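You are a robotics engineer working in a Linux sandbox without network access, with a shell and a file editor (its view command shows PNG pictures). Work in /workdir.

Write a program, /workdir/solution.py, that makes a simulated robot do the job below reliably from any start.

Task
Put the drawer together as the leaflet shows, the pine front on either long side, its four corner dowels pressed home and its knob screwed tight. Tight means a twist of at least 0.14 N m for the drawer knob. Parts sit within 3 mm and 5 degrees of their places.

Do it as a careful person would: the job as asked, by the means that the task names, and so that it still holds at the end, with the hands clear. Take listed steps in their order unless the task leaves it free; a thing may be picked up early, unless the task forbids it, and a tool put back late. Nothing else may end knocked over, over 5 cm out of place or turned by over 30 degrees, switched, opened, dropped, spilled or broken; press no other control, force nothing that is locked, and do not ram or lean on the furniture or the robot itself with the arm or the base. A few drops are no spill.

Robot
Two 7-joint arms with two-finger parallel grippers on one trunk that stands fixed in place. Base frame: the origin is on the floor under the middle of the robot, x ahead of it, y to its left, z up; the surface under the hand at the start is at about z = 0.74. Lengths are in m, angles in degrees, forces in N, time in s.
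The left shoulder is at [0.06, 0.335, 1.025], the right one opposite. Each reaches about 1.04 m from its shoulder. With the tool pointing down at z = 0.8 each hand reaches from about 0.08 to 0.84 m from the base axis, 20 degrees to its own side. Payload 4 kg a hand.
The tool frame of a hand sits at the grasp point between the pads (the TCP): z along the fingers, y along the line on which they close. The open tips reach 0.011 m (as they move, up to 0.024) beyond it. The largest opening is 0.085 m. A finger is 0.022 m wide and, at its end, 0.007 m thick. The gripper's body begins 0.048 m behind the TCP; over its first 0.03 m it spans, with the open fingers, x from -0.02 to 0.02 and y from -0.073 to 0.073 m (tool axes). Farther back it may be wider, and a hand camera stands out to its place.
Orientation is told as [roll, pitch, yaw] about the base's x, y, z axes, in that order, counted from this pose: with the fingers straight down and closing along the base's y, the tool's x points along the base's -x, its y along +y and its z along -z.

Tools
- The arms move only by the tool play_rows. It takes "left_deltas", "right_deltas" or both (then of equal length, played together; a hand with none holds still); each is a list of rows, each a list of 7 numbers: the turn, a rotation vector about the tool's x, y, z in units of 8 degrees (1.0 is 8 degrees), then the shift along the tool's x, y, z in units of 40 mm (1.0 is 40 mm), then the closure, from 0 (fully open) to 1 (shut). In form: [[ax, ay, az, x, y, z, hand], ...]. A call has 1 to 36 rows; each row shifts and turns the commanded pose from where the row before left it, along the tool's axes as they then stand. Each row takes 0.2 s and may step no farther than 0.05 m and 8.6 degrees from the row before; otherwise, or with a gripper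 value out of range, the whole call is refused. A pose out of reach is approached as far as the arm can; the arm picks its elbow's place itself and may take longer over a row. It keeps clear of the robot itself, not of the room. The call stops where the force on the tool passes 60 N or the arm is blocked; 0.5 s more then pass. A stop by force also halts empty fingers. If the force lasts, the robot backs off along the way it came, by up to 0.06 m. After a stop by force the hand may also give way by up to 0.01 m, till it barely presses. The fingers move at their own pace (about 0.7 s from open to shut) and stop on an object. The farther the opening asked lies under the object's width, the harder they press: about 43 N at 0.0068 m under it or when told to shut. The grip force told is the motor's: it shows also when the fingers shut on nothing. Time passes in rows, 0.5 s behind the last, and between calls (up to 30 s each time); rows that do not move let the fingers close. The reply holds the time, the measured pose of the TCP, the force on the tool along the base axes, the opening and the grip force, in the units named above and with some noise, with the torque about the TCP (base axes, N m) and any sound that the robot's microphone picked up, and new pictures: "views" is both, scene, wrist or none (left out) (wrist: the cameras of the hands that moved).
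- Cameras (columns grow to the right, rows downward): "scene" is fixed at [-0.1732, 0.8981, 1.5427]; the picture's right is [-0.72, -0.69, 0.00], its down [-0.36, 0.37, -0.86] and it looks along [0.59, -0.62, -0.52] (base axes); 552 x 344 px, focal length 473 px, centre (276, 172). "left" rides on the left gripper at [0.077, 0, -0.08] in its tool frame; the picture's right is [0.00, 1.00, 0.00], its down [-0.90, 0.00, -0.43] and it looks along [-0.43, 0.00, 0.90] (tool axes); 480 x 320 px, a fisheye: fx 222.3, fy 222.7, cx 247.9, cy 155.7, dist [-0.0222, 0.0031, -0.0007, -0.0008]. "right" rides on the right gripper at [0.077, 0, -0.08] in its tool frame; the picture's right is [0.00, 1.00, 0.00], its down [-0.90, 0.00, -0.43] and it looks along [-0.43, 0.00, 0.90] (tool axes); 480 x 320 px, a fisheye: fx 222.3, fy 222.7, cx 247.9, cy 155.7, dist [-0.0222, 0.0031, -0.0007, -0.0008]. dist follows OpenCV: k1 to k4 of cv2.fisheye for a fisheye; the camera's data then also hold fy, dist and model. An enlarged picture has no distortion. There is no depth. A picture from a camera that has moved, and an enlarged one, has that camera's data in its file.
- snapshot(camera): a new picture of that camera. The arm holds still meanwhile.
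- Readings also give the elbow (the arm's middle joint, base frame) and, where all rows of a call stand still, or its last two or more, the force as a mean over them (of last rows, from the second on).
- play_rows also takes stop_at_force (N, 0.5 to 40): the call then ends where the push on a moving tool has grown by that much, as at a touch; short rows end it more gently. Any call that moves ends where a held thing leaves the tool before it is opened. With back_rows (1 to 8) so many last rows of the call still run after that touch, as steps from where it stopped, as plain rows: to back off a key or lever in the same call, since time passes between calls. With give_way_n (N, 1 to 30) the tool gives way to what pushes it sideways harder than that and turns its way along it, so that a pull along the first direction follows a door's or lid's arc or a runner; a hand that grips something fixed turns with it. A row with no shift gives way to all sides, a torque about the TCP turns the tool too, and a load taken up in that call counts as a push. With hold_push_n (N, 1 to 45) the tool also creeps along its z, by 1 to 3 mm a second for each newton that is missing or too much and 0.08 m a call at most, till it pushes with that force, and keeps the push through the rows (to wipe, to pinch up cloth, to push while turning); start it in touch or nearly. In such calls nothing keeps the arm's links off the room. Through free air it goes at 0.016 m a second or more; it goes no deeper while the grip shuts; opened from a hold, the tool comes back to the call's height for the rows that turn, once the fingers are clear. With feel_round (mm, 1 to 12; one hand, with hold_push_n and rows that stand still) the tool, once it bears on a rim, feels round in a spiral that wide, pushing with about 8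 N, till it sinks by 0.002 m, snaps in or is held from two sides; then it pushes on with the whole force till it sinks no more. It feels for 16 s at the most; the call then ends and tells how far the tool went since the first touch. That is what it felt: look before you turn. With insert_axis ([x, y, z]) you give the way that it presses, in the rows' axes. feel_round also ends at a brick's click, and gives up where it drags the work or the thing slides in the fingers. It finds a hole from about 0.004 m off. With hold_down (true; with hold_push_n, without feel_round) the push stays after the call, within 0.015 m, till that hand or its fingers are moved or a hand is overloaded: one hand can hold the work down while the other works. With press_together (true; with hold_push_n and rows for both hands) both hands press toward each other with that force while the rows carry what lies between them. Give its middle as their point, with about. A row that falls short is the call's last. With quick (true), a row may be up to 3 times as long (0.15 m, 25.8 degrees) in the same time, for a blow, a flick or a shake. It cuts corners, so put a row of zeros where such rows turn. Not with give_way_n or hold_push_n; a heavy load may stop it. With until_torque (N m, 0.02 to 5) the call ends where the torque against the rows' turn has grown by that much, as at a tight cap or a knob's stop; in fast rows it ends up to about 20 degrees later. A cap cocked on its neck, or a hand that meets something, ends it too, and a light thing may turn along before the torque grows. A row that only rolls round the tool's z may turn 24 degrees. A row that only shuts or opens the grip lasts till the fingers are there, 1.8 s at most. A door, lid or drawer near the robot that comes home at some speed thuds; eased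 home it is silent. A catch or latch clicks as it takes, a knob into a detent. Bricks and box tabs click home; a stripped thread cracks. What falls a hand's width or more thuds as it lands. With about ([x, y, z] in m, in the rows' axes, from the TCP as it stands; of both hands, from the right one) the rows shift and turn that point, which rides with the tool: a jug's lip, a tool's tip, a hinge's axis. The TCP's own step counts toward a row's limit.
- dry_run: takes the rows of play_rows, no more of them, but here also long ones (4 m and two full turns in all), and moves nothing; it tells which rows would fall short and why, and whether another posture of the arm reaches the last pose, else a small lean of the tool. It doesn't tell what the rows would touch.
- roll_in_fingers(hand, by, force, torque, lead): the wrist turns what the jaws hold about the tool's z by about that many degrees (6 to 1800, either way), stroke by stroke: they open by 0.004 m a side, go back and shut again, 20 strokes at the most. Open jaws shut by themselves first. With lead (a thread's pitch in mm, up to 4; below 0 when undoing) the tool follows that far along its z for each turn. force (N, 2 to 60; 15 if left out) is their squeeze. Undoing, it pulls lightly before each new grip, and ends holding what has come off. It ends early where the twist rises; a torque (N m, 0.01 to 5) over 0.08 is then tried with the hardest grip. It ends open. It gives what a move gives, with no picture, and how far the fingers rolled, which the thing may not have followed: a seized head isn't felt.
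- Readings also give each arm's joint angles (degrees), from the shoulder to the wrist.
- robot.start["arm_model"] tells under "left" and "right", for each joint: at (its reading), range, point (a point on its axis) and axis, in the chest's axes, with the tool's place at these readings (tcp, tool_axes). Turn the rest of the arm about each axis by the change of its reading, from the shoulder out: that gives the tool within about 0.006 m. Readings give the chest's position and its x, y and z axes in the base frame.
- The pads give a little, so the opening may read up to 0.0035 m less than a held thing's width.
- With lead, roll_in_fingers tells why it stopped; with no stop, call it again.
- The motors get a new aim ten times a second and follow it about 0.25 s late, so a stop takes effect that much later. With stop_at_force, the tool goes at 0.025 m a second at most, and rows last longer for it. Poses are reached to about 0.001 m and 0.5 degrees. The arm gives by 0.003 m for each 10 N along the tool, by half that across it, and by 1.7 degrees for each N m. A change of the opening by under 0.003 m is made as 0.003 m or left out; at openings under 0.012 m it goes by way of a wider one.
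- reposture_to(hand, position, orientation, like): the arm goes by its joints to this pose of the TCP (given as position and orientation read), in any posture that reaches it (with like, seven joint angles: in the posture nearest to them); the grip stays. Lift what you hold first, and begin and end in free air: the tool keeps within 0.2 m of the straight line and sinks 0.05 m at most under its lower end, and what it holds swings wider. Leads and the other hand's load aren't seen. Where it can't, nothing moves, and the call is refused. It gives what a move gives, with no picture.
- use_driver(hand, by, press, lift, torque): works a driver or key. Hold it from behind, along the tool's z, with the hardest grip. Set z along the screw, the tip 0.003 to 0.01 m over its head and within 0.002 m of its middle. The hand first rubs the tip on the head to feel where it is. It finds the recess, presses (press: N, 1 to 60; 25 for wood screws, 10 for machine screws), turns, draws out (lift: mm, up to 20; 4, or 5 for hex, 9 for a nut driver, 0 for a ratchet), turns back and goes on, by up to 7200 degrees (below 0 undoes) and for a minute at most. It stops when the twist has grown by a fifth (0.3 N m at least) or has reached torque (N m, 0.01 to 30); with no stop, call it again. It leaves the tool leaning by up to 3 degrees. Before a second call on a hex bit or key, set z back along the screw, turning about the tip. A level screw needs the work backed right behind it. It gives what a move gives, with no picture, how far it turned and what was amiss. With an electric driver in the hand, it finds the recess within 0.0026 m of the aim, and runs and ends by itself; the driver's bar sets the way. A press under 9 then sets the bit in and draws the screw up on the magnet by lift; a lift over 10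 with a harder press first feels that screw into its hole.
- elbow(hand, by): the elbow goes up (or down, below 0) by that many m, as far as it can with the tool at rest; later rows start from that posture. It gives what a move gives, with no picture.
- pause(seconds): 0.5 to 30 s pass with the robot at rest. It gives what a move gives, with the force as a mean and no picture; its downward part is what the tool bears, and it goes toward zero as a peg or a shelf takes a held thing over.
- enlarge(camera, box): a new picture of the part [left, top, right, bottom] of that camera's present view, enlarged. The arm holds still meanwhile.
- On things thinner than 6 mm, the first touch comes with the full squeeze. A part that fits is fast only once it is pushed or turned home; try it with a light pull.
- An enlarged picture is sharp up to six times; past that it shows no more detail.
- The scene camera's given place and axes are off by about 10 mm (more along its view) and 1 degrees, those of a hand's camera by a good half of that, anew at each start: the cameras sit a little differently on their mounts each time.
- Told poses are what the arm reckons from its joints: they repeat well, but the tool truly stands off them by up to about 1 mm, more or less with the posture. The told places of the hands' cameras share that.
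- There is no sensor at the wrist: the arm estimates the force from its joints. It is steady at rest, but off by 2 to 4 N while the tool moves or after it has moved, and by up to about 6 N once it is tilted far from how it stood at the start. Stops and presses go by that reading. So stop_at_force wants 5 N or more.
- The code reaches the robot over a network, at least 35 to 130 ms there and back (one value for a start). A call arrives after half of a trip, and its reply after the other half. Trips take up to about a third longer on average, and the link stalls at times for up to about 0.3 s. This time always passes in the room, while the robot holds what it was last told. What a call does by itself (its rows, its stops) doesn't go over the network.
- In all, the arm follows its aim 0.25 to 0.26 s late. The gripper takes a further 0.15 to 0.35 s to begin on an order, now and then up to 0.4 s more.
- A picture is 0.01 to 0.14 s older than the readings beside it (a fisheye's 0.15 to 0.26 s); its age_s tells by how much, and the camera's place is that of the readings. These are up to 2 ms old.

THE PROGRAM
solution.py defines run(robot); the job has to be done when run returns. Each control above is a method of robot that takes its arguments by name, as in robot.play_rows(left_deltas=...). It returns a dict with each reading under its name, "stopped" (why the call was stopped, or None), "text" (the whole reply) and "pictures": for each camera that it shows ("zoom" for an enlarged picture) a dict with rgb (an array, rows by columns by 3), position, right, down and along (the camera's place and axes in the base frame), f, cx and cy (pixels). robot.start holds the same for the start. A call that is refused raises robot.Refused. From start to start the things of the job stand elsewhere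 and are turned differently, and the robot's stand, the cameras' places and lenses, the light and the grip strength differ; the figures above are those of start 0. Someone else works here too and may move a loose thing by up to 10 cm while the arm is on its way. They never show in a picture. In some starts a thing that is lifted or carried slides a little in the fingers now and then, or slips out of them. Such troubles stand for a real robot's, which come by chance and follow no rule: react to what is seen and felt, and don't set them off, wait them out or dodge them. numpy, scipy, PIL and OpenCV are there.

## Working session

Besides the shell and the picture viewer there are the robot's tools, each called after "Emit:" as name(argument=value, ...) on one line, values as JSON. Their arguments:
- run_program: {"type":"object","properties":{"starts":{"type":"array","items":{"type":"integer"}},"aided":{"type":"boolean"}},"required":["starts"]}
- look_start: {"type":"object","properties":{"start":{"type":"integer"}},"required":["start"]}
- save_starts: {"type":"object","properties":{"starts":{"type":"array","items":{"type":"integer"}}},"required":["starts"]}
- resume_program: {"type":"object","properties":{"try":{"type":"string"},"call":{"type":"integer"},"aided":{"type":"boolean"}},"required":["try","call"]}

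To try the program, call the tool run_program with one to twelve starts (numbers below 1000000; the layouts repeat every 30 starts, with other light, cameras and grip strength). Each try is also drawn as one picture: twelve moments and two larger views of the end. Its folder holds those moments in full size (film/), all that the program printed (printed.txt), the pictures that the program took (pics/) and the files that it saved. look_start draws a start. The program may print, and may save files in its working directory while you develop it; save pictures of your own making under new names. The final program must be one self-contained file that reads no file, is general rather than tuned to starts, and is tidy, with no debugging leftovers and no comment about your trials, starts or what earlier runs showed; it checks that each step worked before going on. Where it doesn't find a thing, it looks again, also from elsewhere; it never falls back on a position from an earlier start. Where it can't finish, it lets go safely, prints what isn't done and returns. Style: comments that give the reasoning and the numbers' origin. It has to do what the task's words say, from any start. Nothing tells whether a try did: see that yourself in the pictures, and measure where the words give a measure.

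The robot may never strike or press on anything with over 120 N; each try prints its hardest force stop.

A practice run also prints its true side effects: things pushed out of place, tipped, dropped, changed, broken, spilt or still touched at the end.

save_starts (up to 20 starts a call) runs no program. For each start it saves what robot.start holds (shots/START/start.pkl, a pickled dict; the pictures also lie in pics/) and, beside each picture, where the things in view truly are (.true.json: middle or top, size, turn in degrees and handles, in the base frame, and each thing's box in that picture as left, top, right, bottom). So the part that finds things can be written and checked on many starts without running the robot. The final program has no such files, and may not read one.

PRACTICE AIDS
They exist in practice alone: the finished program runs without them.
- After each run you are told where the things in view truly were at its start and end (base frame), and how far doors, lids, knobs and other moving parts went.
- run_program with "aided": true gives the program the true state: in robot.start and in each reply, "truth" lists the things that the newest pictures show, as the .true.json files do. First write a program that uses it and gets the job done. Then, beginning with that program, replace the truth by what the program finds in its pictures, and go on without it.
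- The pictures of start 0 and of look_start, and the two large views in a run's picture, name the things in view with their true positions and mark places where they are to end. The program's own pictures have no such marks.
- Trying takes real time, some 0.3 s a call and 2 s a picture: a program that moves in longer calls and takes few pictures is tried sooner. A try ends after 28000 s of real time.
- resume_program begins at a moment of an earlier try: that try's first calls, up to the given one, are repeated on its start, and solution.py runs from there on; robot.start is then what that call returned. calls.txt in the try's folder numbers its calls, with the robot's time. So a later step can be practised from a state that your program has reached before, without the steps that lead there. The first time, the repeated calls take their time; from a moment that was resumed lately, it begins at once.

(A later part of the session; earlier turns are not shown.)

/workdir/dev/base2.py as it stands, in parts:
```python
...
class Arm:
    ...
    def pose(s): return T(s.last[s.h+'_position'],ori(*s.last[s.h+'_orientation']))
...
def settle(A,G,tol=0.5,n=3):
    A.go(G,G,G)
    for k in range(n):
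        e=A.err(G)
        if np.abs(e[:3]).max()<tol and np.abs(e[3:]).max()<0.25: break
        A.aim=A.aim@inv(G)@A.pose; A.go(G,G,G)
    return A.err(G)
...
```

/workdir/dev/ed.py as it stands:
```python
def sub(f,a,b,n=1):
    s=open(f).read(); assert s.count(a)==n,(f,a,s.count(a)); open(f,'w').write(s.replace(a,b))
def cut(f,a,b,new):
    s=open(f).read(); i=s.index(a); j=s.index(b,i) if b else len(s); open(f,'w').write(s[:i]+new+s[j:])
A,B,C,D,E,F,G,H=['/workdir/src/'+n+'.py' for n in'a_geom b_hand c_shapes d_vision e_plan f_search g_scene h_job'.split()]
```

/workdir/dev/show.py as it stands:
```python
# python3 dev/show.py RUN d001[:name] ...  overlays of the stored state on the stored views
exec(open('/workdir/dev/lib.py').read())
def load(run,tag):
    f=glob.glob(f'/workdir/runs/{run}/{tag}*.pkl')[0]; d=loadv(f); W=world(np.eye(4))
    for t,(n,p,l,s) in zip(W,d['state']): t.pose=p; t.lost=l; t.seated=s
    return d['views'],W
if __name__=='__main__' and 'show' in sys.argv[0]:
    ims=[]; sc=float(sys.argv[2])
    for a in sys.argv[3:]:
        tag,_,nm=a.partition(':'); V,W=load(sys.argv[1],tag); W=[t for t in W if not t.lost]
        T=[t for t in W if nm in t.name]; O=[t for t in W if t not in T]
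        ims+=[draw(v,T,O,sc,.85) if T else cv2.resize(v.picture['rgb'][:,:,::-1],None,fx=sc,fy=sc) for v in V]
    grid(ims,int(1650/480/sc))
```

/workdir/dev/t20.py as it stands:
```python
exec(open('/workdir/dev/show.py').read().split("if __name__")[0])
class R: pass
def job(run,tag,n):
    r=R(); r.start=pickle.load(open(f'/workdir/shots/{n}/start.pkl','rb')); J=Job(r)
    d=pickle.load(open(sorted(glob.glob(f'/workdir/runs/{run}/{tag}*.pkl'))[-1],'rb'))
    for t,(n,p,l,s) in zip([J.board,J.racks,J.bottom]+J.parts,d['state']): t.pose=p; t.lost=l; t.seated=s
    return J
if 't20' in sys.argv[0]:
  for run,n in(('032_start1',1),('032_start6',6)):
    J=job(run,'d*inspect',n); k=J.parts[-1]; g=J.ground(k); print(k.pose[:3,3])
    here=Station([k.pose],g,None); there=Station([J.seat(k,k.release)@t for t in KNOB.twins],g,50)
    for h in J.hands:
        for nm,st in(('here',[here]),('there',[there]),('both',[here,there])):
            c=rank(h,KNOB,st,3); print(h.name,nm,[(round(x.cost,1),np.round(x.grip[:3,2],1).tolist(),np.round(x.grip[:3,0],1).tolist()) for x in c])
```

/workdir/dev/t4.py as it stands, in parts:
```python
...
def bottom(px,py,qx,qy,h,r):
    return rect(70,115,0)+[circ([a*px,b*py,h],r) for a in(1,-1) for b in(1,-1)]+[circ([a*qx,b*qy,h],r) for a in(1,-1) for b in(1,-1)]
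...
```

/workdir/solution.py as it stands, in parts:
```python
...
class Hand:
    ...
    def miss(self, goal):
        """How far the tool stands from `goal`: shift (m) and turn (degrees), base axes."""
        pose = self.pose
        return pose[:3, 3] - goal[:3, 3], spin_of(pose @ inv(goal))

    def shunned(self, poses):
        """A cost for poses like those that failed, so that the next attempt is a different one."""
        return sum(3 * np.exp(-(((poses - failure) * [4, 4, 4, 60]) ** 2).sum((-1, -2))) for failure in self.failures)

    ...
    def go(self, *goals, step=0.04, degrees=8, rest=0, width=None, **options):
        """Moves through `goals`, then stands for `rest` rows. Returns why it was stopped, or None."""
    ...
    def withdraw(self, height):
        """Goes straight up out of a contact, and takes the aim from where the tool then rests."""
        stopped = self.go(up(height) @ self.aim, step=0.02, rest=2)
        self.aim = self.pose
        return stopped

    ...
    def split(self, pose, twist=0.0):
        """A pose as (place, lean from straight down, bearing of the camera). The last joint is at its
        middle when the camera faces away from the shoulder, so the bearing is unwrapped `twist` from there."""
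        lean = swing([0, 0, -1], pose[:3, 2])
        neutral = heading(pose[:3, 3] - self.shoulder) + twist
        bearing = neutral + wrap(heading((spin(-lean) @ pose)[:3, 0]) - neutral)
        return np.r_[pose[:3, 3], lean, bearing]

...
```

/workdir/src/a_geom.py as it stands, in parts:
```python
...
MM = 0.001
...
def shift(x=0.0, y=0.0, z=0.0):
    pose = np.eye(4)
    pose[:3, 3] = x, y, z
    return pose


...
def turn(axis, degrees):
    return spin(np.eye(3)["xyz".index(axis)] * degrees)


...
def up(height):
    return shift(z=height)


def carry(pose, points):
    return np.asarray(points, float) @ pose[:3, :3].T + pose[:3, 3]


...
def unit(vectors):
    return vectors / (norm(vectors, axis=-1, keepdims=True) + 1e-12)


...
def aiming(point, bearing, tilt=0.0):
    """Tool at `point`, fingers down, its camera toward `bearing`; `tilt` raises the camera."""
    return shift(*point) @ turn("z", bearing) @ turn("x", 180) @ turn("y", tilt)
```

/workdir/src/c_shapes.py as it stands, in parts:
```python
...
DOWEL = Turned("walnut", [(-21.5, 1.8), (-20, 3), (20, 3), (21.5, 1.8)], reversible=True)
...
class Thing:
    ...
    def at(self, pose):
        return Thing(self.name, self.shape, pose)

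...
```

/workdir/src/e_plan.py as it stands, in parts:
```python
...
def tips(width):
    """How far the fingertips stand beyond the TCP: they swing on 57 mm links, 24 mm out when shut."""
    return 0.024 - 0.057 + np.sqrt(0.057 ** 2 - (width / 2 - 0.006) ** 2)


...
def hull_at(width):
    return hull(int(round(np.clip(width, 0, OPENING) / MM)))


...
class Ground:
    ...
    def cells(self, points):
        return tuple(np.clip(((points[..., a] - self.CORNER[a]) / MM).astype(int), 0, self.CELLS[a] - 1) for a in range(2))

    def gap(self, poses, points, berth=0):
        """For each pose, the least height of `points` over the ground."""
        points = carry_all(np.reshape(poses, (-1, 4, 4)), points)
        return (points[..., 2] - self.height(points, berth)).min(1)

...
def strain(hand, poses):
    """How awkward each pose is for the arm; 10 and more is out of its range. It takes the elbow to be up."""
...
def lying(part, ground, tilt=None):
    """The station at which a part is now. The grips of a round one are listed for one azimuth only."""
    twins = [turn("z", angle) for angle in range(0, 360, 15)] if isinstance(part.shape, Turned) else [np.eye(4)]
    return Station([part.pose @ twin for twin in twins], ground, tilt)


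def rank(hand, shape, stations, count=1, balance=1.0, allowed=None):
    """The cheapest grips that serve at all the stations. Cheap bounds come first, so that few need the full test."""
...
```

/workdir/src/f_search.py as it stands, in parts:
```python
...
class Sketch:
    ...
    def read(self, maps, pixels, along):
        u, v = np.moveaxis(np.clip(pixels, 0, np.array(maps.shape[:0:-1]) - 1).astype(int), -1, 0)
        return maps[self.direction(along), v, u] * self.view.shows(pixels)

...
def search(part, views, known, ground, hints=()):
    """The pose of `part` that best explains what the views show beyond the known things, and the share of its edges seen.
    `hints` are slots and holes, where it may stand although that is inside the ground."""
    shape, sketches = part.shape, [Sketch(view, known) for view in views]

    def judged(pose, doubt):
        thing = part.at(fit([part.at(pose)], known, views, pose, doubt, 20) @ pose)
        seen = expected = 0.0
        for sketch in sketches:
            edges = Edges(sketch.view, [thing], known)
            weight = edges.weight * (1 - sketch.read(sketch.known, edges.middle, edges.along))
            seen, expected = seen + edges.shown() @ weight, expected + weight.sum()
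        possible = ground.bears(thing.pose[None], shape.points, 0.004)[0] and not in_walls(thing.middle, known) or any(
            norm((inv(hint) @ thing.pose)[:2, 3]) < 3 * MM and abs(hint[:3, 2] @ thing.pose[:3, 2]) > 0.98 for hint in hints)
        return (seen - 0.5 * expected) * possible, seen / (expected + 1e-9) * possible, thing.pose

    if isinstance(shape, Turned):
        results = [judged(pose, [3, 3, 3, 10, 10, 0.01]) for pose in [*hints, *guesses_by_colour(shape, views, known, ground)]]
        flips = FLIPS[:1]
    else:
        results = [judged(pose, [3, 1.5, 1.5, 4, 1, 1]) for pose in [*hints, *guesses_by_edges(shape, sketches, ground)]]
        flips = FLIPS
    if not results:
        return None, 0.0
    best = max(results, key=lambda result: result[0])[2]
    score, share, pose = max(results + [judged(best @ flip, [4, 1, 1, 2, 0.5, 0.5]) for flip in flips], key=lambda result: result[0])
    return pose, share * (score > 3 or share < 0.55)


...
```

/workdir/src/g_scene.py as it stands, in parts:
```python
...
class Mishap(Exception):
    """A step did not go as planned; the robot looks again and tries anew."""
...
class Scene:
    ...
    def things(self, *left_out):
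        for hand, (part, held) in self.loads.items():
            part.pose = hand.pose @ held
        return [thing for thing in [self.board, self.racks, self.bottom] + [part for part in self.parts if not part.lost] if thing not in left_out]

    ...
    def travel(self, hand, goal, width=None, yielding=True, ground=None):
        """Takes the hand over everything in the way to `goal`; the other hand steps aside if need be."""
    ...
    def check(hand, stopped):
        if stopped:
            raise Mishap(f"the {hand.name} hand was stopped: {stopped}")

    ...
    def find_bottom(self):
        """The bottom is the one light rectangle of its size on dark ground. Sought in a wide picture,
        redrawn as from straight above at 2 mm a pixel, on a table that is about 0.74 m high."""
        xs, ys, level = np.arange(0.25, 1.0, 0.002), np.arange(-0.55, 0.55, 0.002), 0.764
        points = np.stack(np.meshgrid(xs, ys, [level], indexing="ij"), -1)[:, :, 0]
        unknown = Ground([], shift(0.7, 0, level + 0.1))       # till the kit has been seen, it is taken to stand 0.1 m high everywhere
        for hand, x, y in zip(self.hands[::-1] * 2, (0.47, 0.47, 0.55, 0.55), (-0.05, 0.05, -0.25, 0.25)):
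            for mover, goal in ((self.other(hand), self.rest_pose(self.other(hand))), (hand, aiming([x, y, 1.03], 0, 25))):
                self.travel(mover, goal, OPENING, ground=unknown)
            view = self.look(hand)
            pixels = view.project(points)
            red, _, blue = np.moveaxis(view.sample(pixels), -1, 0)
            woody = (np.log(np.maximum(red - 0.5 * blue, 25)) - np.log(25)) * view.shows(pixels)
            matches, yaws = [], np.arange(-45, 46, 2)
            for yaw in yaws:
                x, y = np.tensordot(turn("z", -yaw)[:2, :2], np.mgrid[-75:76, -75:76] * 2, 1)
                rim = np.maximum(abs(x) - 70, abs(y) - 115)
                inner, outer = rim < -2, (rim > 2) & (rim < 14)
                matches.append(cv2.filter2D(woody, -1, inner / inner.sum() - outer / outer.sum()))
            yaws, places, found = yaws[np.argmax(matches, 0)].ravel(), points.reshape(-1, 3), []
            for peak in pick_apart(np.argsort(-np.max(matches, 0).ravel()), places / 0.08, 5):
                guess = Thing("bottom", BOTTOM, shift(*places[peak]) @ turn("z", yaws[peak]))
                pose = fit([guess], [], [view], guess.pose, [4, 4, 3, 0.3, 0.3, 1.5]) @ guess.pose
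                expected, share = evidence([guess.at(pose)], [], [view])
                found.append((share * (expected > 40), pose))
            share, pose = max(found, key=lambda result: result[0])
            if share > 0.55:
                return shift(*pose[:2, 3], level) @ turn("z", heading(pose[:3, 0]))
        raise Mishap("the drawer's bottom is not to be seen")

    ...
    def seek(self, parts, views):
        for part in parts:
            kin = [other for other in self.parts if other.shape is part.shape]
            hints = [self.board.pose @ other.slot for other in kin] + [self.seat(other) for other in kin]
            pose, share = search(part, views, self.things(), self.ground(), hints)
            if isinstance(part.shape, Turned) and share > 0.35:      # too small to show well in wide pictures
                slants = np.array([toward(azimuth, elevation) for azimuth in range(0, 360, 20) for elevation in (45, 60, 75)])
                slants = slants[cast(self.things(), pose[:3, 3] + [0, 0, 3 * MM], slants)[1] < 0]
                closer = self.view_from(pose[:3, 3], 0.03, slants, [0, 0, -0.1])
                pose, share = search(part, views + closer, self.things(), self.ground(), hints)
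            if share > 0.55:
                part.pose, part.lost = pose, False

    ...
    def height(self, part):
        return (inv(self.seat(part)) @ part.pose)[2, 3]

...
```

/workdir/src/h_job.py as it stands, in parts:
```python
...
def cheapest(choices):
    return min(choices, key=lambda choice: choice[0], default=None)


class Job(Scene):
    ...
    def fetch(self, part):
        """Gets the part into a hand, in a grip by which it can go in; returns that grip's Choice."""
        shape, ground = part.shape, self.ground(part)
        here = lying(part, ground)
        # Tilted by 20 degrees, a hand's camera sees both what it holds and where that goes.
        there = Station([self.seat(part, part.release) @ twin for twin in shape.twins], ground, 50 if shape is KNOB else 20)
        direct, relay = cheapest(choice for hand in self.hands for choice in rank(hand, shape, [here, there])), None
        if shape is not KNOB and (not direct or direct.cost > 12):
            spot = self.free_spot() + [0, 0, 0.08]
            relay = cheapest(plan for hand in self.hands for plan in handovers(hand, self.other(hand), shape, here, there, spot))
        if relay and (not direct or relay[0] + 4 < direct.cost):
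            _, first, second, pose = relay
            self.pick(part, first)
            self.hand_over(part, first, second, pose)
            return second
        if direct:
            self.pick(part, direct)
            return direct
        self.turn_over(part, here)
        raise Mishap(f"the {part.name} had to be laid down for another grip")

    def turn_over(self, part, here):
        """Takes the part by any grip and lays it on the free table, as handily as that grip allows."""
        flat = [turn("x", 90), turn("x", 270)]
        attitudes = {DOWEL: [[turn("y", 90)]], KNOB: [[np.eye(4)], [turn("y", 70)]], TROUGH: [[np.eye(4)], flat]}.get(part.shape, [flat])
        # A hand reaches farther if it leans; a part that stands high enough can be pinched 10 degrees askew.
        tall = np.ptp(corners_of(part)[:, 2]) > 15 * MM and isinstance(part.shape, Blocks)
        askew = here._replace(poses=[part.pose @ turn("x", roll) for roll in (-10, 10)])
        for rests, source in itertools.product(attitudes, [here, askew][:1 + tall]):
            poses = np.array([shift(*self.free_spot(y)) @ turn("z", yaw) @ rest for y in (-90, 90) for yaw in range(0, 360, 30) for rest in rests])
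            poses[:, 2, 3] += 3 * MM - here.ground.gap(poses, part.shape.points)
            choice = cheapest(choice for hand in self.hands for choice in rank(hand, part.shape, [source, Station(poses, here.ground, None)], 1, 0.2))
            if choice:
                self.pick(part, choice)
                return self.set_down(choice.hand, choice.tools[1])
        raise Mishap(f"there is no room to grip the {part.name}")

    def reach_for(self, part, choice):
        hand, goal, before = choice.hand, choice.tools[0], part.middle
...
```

```bash
cd /workdir && cat > /tmp/e7.py <<'EOF'
exec(open('/workdir/dev/ed.py').read())
s=open(E).read()
s+='''

# ---------------------------------------------------------------- shoving what cannot be gripped

Shove = namedtuple("Shove", "cost hand width tool stroke on_top")


def strokes_into_open(part, rest, hands):
    """The best few level moves of a part toward room and reach, with their costs. `rest` is the ground without it."""
    points = carry(part.pose, part.shape.points[::5])
    crowd = cv2.GaussianBlur(np.clip(rest.maps[0] - points[:, 2].max(), 0, 0.05), None, 20)      # 20 mm: half the breadth of a hand's links

    def hardship(stroke):
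        tool = aiming(part.middle + stroke + [0, 0, 0.02], 0)
        return 600 * crowd[rest.cells(points + stroke)].mean() + min(strain(hand, tool) for hand in hands)

    found = []
    for azimuth in range(0, 360, 15):
        way = turn("z", azimuth)[:3, 0]
        gaps = rest.gap([shift(*way * k * 4 * MM) for k in range(16)], points, 3)
        lengths = np.flatnonzero(np.cumprod(gaps > min(gaps[0], 0) - 2 * MM))[4:] * 4 * MM
        found += sorted(((hardship(way * length) - hardship(0) + 20 * length, way * length) for length in lengths), key=lambda pair: pair[0])[:1]
    return sorted(found, key=lambda pair: pair[0])[:10]


def shoves(hand, part, strokes, ground, rest):
    """Ways to do `strokes` with one fingertip: from behind the part or, by friction, from on top. An open hand can straddle a wall."""
    random, count = np.random.default_rng(len(hand.failures)), 5000
    points = carry(part.pose, part.shape.points)
    tops = points[points[:, 2] > ground.height(points) - MM]
    for (gain, stroke), width in itertools.product(strokes if len(tops) else [], (0.0, 0.07)):
        way, hand_hull, spots = unit(stroke), hull_at(width), random.choice(tops, count)
        rolls = part.shape is DOWEL and abs(way @ part.pose[:3, 2]) < 0.9
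        behind = random.choice([0, 8, 11, 15, 20][rolls:], count) * MM
        leans = random.normal(size=(count, 3)) * [1, 1, 0] * random.choice([0, 0.2, 0.45], (count, 1))
        poses = np.array([aiming([0, 0, 0], bearing) for bearing in range(0, 360, 15)])[random.integers(0, 24, count)]
        poses[:, :3, :3] = Rotation.from_rotvec(leans).as_matrix() @ poses[:, :3, :3]
        tip = np.c_[random.uniform(-6, 6, count) * MM, random.choice([-1, 1], count) * (width / 2 + 3.5 * MM), np.full(count, tips(width))]
        poses[:, :3, 3] = spots - behind[:, None] * way - np.einsum("nij,nj->ni", poses[:, :3, :3], tip)
        # Pushed off its middle, the part turns rather than moves.
        lever = np.cross(spots - part.middle, way)[:, 2] / part.shape.bounds[1].max()
        cost = gain + strain(hand, poses) + hand.shunned(poses) + 2 * lever ** 2 + 2 * (behind == 0) + 3 * norm(leans, axis=1) ** 2 + 4 * width
        for batch in np.array_split(np.argsort(cost)[:(cost < gain + 12).sum()], 10):
            sunk = ground.gap(poses[batch], hand_hull.points) - MM if len(batch) else np.zeros(0)
            poses[batch, 2, 3] -= sunk
            for k in batch[np.where(behind[batch] > 0, sunk > 3 * MM, sunk > -4 * MM)]:
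                path = [shift(*way * length) @ poses[k] for length in np.arange(0, behind[k] + norm(stroke), 4 * MM)]
                if rest.gap(path, hand_hull.points).min() > (0 if behind[k] else 3 * MM):
                    tight = ground.gap(poses[k], hand_hull.points, 1)[0] < -MM
                    yield Shove(cost[k] + 1.5 * tight, hand, width, poses[k], way * (norm(stroke) + max(behind[k] - 7 * MM, 0)), not behind[k])
                    if not tight:
                        break
            else:
                continue
            break
'''
open(E,'w').write(s)
sub(H,'''        raise Mishap(f"there is no room to grip the {part.name}")

    def reach_for''','''        self.shove(part)

    def shove(self, part):
        """Moves a part that no grip can reach out of its corner, with a fingertip."""
        ground, rest = self.ground(), self.ground(part)
        strokes = strokes_into_open(part, rest, self.hands)
        plan = cheapest(plan for hand in self.hands for plan in shoves(hand, part, strokes, ground, rest))
        if not plan:
            raise Mishap(f"there is no room to grip the {part.name}")
        hand = plan.hand
        hand.failures.append(plan.tool)       # should one more shove be needed, it is a different one
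        self.travel(hand, up(0.06) @ plan.tool, plan.width)
        self.check(hand, hand.settle(up(0.012) @ plan.tool) if rest.gap(plan.tool, hull_at(plan.width).points, 1) > 0 else hand.settle(up(0.055) @ plan.tool))
        hand.go(up(-4 * MM * plan.on_top) @ plan.tool, step=0.004, stop_at_force=6)
        if hand.miss(plan.tool)[0][2] < 2.5 * MM:
            if plan.on_top:     # some 5 N
                hand.go(up(-3 * MM) @ hand.aim, rest=1)
            hand.go(shift(*plan.stroke) @ hand.aim, step=0.004, stop_at_force=10)
            part.pose = shift(*plan.stroke) @ part.pose
        part.lost = True
        hand.withdraw(0.06)

    def reach_for''')
sub(H,'''        raise Mishap(f"the {part.name} had to be laid down for another grip")''','''        raise Mishap(f"the {part.name} had to be moved for a better grip")''')
sub(G,"pose, share = search(part, views + closer, self.things(), self.ground(), hints)","pose, share = search(part, views + closer, self.things(), self.ground(), [pose, *hints])")
sub(G,"            if share > 0.55:\n                part.pose, part.lost = pose, False","            if share > 0.5:\n                part.pose, part.lost = pose, False")
sub(F,"(score > 3 or share < 0.55)","(score > 3 or share < 0.6)")
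EOF
python3 /tmp/e7.py; cat > dev/t36.py <<'EOF'
exec(open('/workdir/dev/t20.py').read().split("if 't20'")[0])
J=job('039_start16','d024',16); p=J.parts[4]; B=J.bottom.middle
for pos,yaw in (((-75,-129,-6),97),((33,-87,3),172),((55,20,3),90),((-55,0,3),90),((0,100,3),0),((55,81,3),90),((45,70,3),60),((75,0,-6),90),((-30,220,-6),0),((55,-180,-6),0),((-108.5,0,-21),90)):
    p.pose=shift(*B+np.array(pos)*MM)@turn('z',yaw)@turn('y',90); t=time.time(); g,r=J.ground(),J.ground(p)
    c=cheapest(c for h in J.hands for c in rank(h,DOWEL,[lying(p,r)],1,.2))
    S=strokes_into_open(p,r,J.hands); s=cheapest(s for h in J.hands for s in shoves(h,p,S,g,r)); t=time.time()-t
    o=None
    if s:
        q=p.at(shift(*s.stroke*.9)@p.pose); o=cheapest(c for h in J.hands for c in rank(h,DOWEL,[lying(q,r)],1,.2))
    print(pos,yaw,'grip',c and round(c.cost,1),'|',s and (round(s.cost,1),s.hand.name,s.width,s.on_top,(s.stroke*1e3).round()[:2],s.tool[:3,2].round(1)),'then',o and round(o.cost,1),round(t,1))
EOF
python3 dev/t36.py | sed 's/np.float64//g'
```

```text
Traceback (most recent call last):
  File "/workdir/dev/t36.py", line 6, in <module>
    S=strokes_into_open(p,r,J.hands); s=cheapest(s for h in J.hands for s in shoves(h,p,S,g,r)); t=time.time()-t
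                                        ~~~~~~~~^^^^^^^^^^^^^^^^^^^^^^^^^^^^^^^^^^^^^^^^^^^^^^^
  File "/workdir/src/h_job.py", line 10, in cheapest
    return min(choices, key=lambda choice: choice[0], default=None)
  File "/workdir/dev/t36.py", line 6, in <genexpr>
    S=strokes_into_open(p,r,J.hands); s=cheapest(s for h in J.hands for s in shoves(h,p,S,g,r)); t=time.time()-t
                                                                             ~~~~~~^^^^^^^^^^^
  File "/workdir/src/e_plan.py", line 299, in shoves
    behind = random.choice([0, 8, 11, 15, 20][rolls:], count) * MM
                           ~~~~~~~~~~~~~~~~~~^^^^^^^^
TypeError: slice indices must be integers or None or have an __index__ method
```

```bash
cd /workdir && wc -l src/*.py && cat src/a_geom.py src/b_hand.py
```

```text
    72 src/a_geom.py
   156 src/b_hand.py
   182 src/c_shapes.py
   183 src/d_vision.py
   320 src/e_plan.py
   224 src/f_search.py
   309 src/g_scene.py
   464 src/h_job.py
  1910 total
import itertools
from collections import namedtuple
from copy import copy
from functools import cached_property, lru_cache

import cv2
import numpy as np
from numpy.linalg import inv, norm
from scipy.ndimage import gaussian_filter1d
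from scipy.optimize import least_squares
from scipy.spatial.transform import Rotation

MM = 0.001


# ---------------------------------------------------------------- poses (4 x 4 matrices, metres)

def shift(x=0.0, y=0.0, z=0.0):
    pose = np.eye(4)
    pose[:3, 3] = x, y, z
    return pose


def spin(vector):
    """The turn by a rotation vector in degrees."""
    pose = np.eye(4)
    pose[:3, :3] = Rotation.from_rotvec(np.radians(vector)).as_matrix()
    return pose


def turn(axis, degrees):
    return spin(np.eye(3)["xyz".index(axis)] * degrees)


def spin_of(pose):
    return np.degrees(Rotation.from_matrix(pose[:3, :3]).as_rotvec())


def up(height):
    return shift(z=height)


def carry(pose, points):
    return np.asarray(points, float) @ pose[:3, :3].T + pose[:3, 3]


def about(point, pose):
    """The motion `pose`, done about `point` instead of the origin."""
    return shift(*point) @ pose @ shift(*-np.asarray(point))


def unit(vectors):
    return vectors / (norm(vectors, axis=-1, keepdims=True) + 1e-12)


def swing(a, b):
    """Rotation vector (degrees) of the shortest turn from direction a to direction b."""
    axis = np.cross(a, b)
    return axis / (norm(axis) + 1e-12) * np.degrees(np.arctan2(norm(axis), np.dot(a, b)))


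def heading(vector):
    return np.degrees(np.arctan2(vector[1], vector[0]))


def wrap(degrees, period=360):
    return (degrees + period / 2) % period - period / 2


def aiming(point, bearing, tilt=0.0):
    """Tool at `point`, fingers down, its camera toward `bearing`; `tilt` raises the camera."""
    return shift(*point) @ turn("z", bearing) @ turn("x", 180) @ turn("y", tilt)


# ---------------------------------------------------------------- the arms

OPENING = 0.085     # largest opening of the jaws
UPPER_ARM, FOREARM, WRIST = 0.421, 0.314, 0.31     # shoulder - elbow - wrist - TCP, from the arm model
CAMERA = shift(0.077, 0, -0.08) @ turn("y", -25.5) @ turn("z", 90)      # its axes: right, down, along
SHORT_OF = "out of reach"       # a reply's words for a row that fell short, which ends the call
JOINT_ENDS = np.array([175, 126, 175, 145, 175, 117, 175])


class Hand:
    """One arm. `aim` mirrors the pose that the robot was last told, since rows are relative."""

    def __init__(self, robot, readings, name):
        self.robot, self.readings, self.name = robot, readings, name
        self.side = 1 if name == "left" else -1
        self.shoulder = np.array([0.06, 0.335 * self.side, 1.025])
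        self.mount = np.eye(4)      # the camera's true place on the hand, from its nominal one
        self.bias = np.zeros(3)     # what makes the two arms' reckonings agree
        self.failures = []          # tool poses that did not work
        self.aim = self.pose
        self.closure = 0.0
        self.heard = ""

    def call(self, control, **arguments):
        reply = getattr(self.robot, control)(**arguments)
        self.readings.update(reply)
        self.heard += " ".join(line for line in reply["text"].splitlines() if "heard" in line)
        return reply

    @property
    def pose(self):
        angles = Rotation.from_euler("xyz", self.readings[self.name + "_orientation"], degrees=True)
        return shift(*self.bias + self.readings[self.name + "_position"]) @ spin(np.degrees(angles.as_rotvec())) @ turn("y", 180)

    @property
    def width(self):
        return self.readings[self.name + "_width"]

    @property
    def force(self):
        return np.array(self.readings[self.name + "_wrist_force"])

    @property
    def moment(self):
        return np.array(self.readings[self.name + "_moment"])

    @property
    def joints(self):
        return np.array(self.readings[self.name + "_joint angles"])

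    @property
    def wound(self):
        """Whether a joint is near its end, or soon will be: the wrist bent backward, with the forearm turned over."""
        joints = self.joints
        return (abs(joints) > JOINT_ENDS - 8).any() or (joints[5] < -10 and abs(joints[4]) > 105)

    def limbs(self, poses):
        """The elbow and the wrist for tool poses, with the elbow as high as it goes."""
        wrist = poses[..., :3, 3] - WRIST * poses[..., :3, 2]
        arm, length = unit(wrist - self.shoulder), norm(wrist - self.shoulder, axis=-1, keepdims=True)
        along = (UPPER_ARM ** 2 - FOREARM ** 2 + length ** 2) / (2 * length)
        lift = unit(np.array([0, 0, 1]) - arm * arm[..., 2:]) * np.sqrt(np.maximum(UPPER_ARM ** 2 - along ** 2, 0))
        return self.shoulder + arm * along + lift, wrist

    def raise_elbow(self):
        """The arm lets its elbow drift sideways; the plans count on its being up."""
        if self.limbs(self.aim)[0][2] - self.readings[self.name + "_elbow"][2] > 0.035:
            self.call("elbow", hand=self.name, by=0.4)
            self.aim = self.pose

    def miss(self, goal):
        """How far the tool stands from `goal`: shift (m) and turn (degrees), base axes."""
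        pose = self.pose
        return pose[:3, 3] - goal[:3, 3], spin_of(pose @ inv(goal))

    def shunned(self, poses):
        """A cost for poses like those that failed, so that the next attempt is a different one."""
        return sum(3 * np.exp(-(((poses - failure) * [4, 4, 4, 60]) ** 2).sum((-1, -2))) for failure in self.failures)

    def rows(self, goals, step, degrees):
        """Rows through `goals`, and the aim after each. The robot rounds a row to 0.1 mm, so
        the same is done here and the remainder goes into the next row."""
        rows, aims = [], [self.aim]
        for start, goal in zip([self.aim, *goals], goals):
            way, twist = goal[:3, 3] - start[:3, 3], spin_of(inv(start) @ goal)
            count = int(max(1, np.ceil(max(norm(way) / step, norm(twist) / degrees) - 0.02)))
            for part in np.arange(1, count + 1) / count:
                delta = inv(aims[-1]) @ shift(*way * part) @ start @ spin(twist * part)
                move, rotate = np.round(delta[:3, 3], 4), np.round(spin_of(delta), 2)
                rows.append([*map(float, rotate / 8), *map(float, move / 0.04), self.closure])
                aims.append(aims[-1] @ shift(*move) @ spin(rotate))
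        return rows, aims

    def go(self, *goals, step=0.04, degrees=8, rest=0, width=None, **options):
        """Moves through `goals`, then stands for `rest` rows. Returns why it was stopped, or None."""
        if width is not None:
            self.closure = float(np.clip(1 - width / OPENING, 0, 1))
        rows, aims = self.rows([*goals, *[goals[-1]] * rest], step, degrees)
        for first in range(0, len(rows), 36):
            reply = self.call("play_rows", **{self.name + "_deltas": rows[first:first + 36]}, **options)
            stopped = reply["stopped"] or next((line for line in reply["text"].splitlines() if SHORT_OF in line), None)
            if stopped:
                self.aim = self.pose
                return stopped
        self.aim = aims[-1]
        return None

    def jaws(self, width):
        return self.go(self.aim, width=width)

    def settle(self, goal, within=0.4 * MM, tries=3):
        """Goes to `goal` in free air and works off what joint friction leaves (up to 1 mm)."""
        stopped = self.go(goal, rest=2)
        for _ in range(tries):
            off, twisted = self.miss(goal)
            if stopped or (abs(off).max() < within and abs(twisted).max() < 0.25):
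                break
            self.aim = self.aim @ inv(goal) @ self.pose
            stopped = self.go(goal, rest=2)
        return stopped

    def withdraw(self, height):
        """Goes straight up out of a contact, and takes the aim from where the tool then rests."""
        stopped = self.go(up(height) @ self.aim, step=0.02, rest=2)
        self.aim = self.pose
        return stopped

    def reposture(self, goal):
        """Goes to `goal` by the joints, into the posture with the elbow up and the wrist not flipped."""
        angles = Rotation.from_matrix((goal @ turn("y", 180))[:3, :3]).as_euler("xyz", degrees=True)
        outward = heading(goal[:3, 3] - self.shoulder)
        like = [-self.side * outward, 20, 0, 95, 0, 65, -self.side * (self.split(goal)[6] - outward)]
        self.call("reposture_to", hand=self.name, position=(goal[:3, 3] - self.bias).tolist(), orientation=angles.tolist(), like=like)
        self.aim = self.pose

    def split(self, pose, twist=0.0):
        """A pose as (place, lean from straight down, bearing of the camera). The last joint is at its
        middle when the camera faces away from the shoulder, so the bearing is unwrapped `twist` from there."""
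        lean = swing([0, 0, -1], pose[:3, 2])
        neutral = heading(pose[:3, 3] - self.shoulder) + twist
        bearing = neutral + wrap(heading((spin(-lean) @ pose)[:3, 0]) - neutral)
        return np.r_[pose[:3, 3], lean, bearing]

    def route(self, start, goal):
        """Poses from `start` to `goal` that turn the wrist the way round that its last joint allows."""
        a, b = self.split(start, np.clip(-self.side * self.joints[6], -25, 25)), self.split(goal)
        count = int(np.ceil(max(norm(b[:3] - a[:3]) / 0.04, (norm(b[3:6] - a[3:6]) + abs(b[6] - a[6])) / 8, 1)))
        steps = [a + (b - a) * part for part in np.arange(1, count + 1) / count]
        return [shift(*s[:3]) @ spin(s[3:6]) @ aiming([0, 0, 0], s[6]) for s in steps]

    def travel(self, goal, height=0.0, **options):
        """Rises to `height`, crosses over and comes down on `goal`."""
        start, end = (up(max(0.0, height - pose[2, 3])) @ pose for pose in (self.aim, goal))
        return self.go(start, *self.route(start, end), goal, **options)
```

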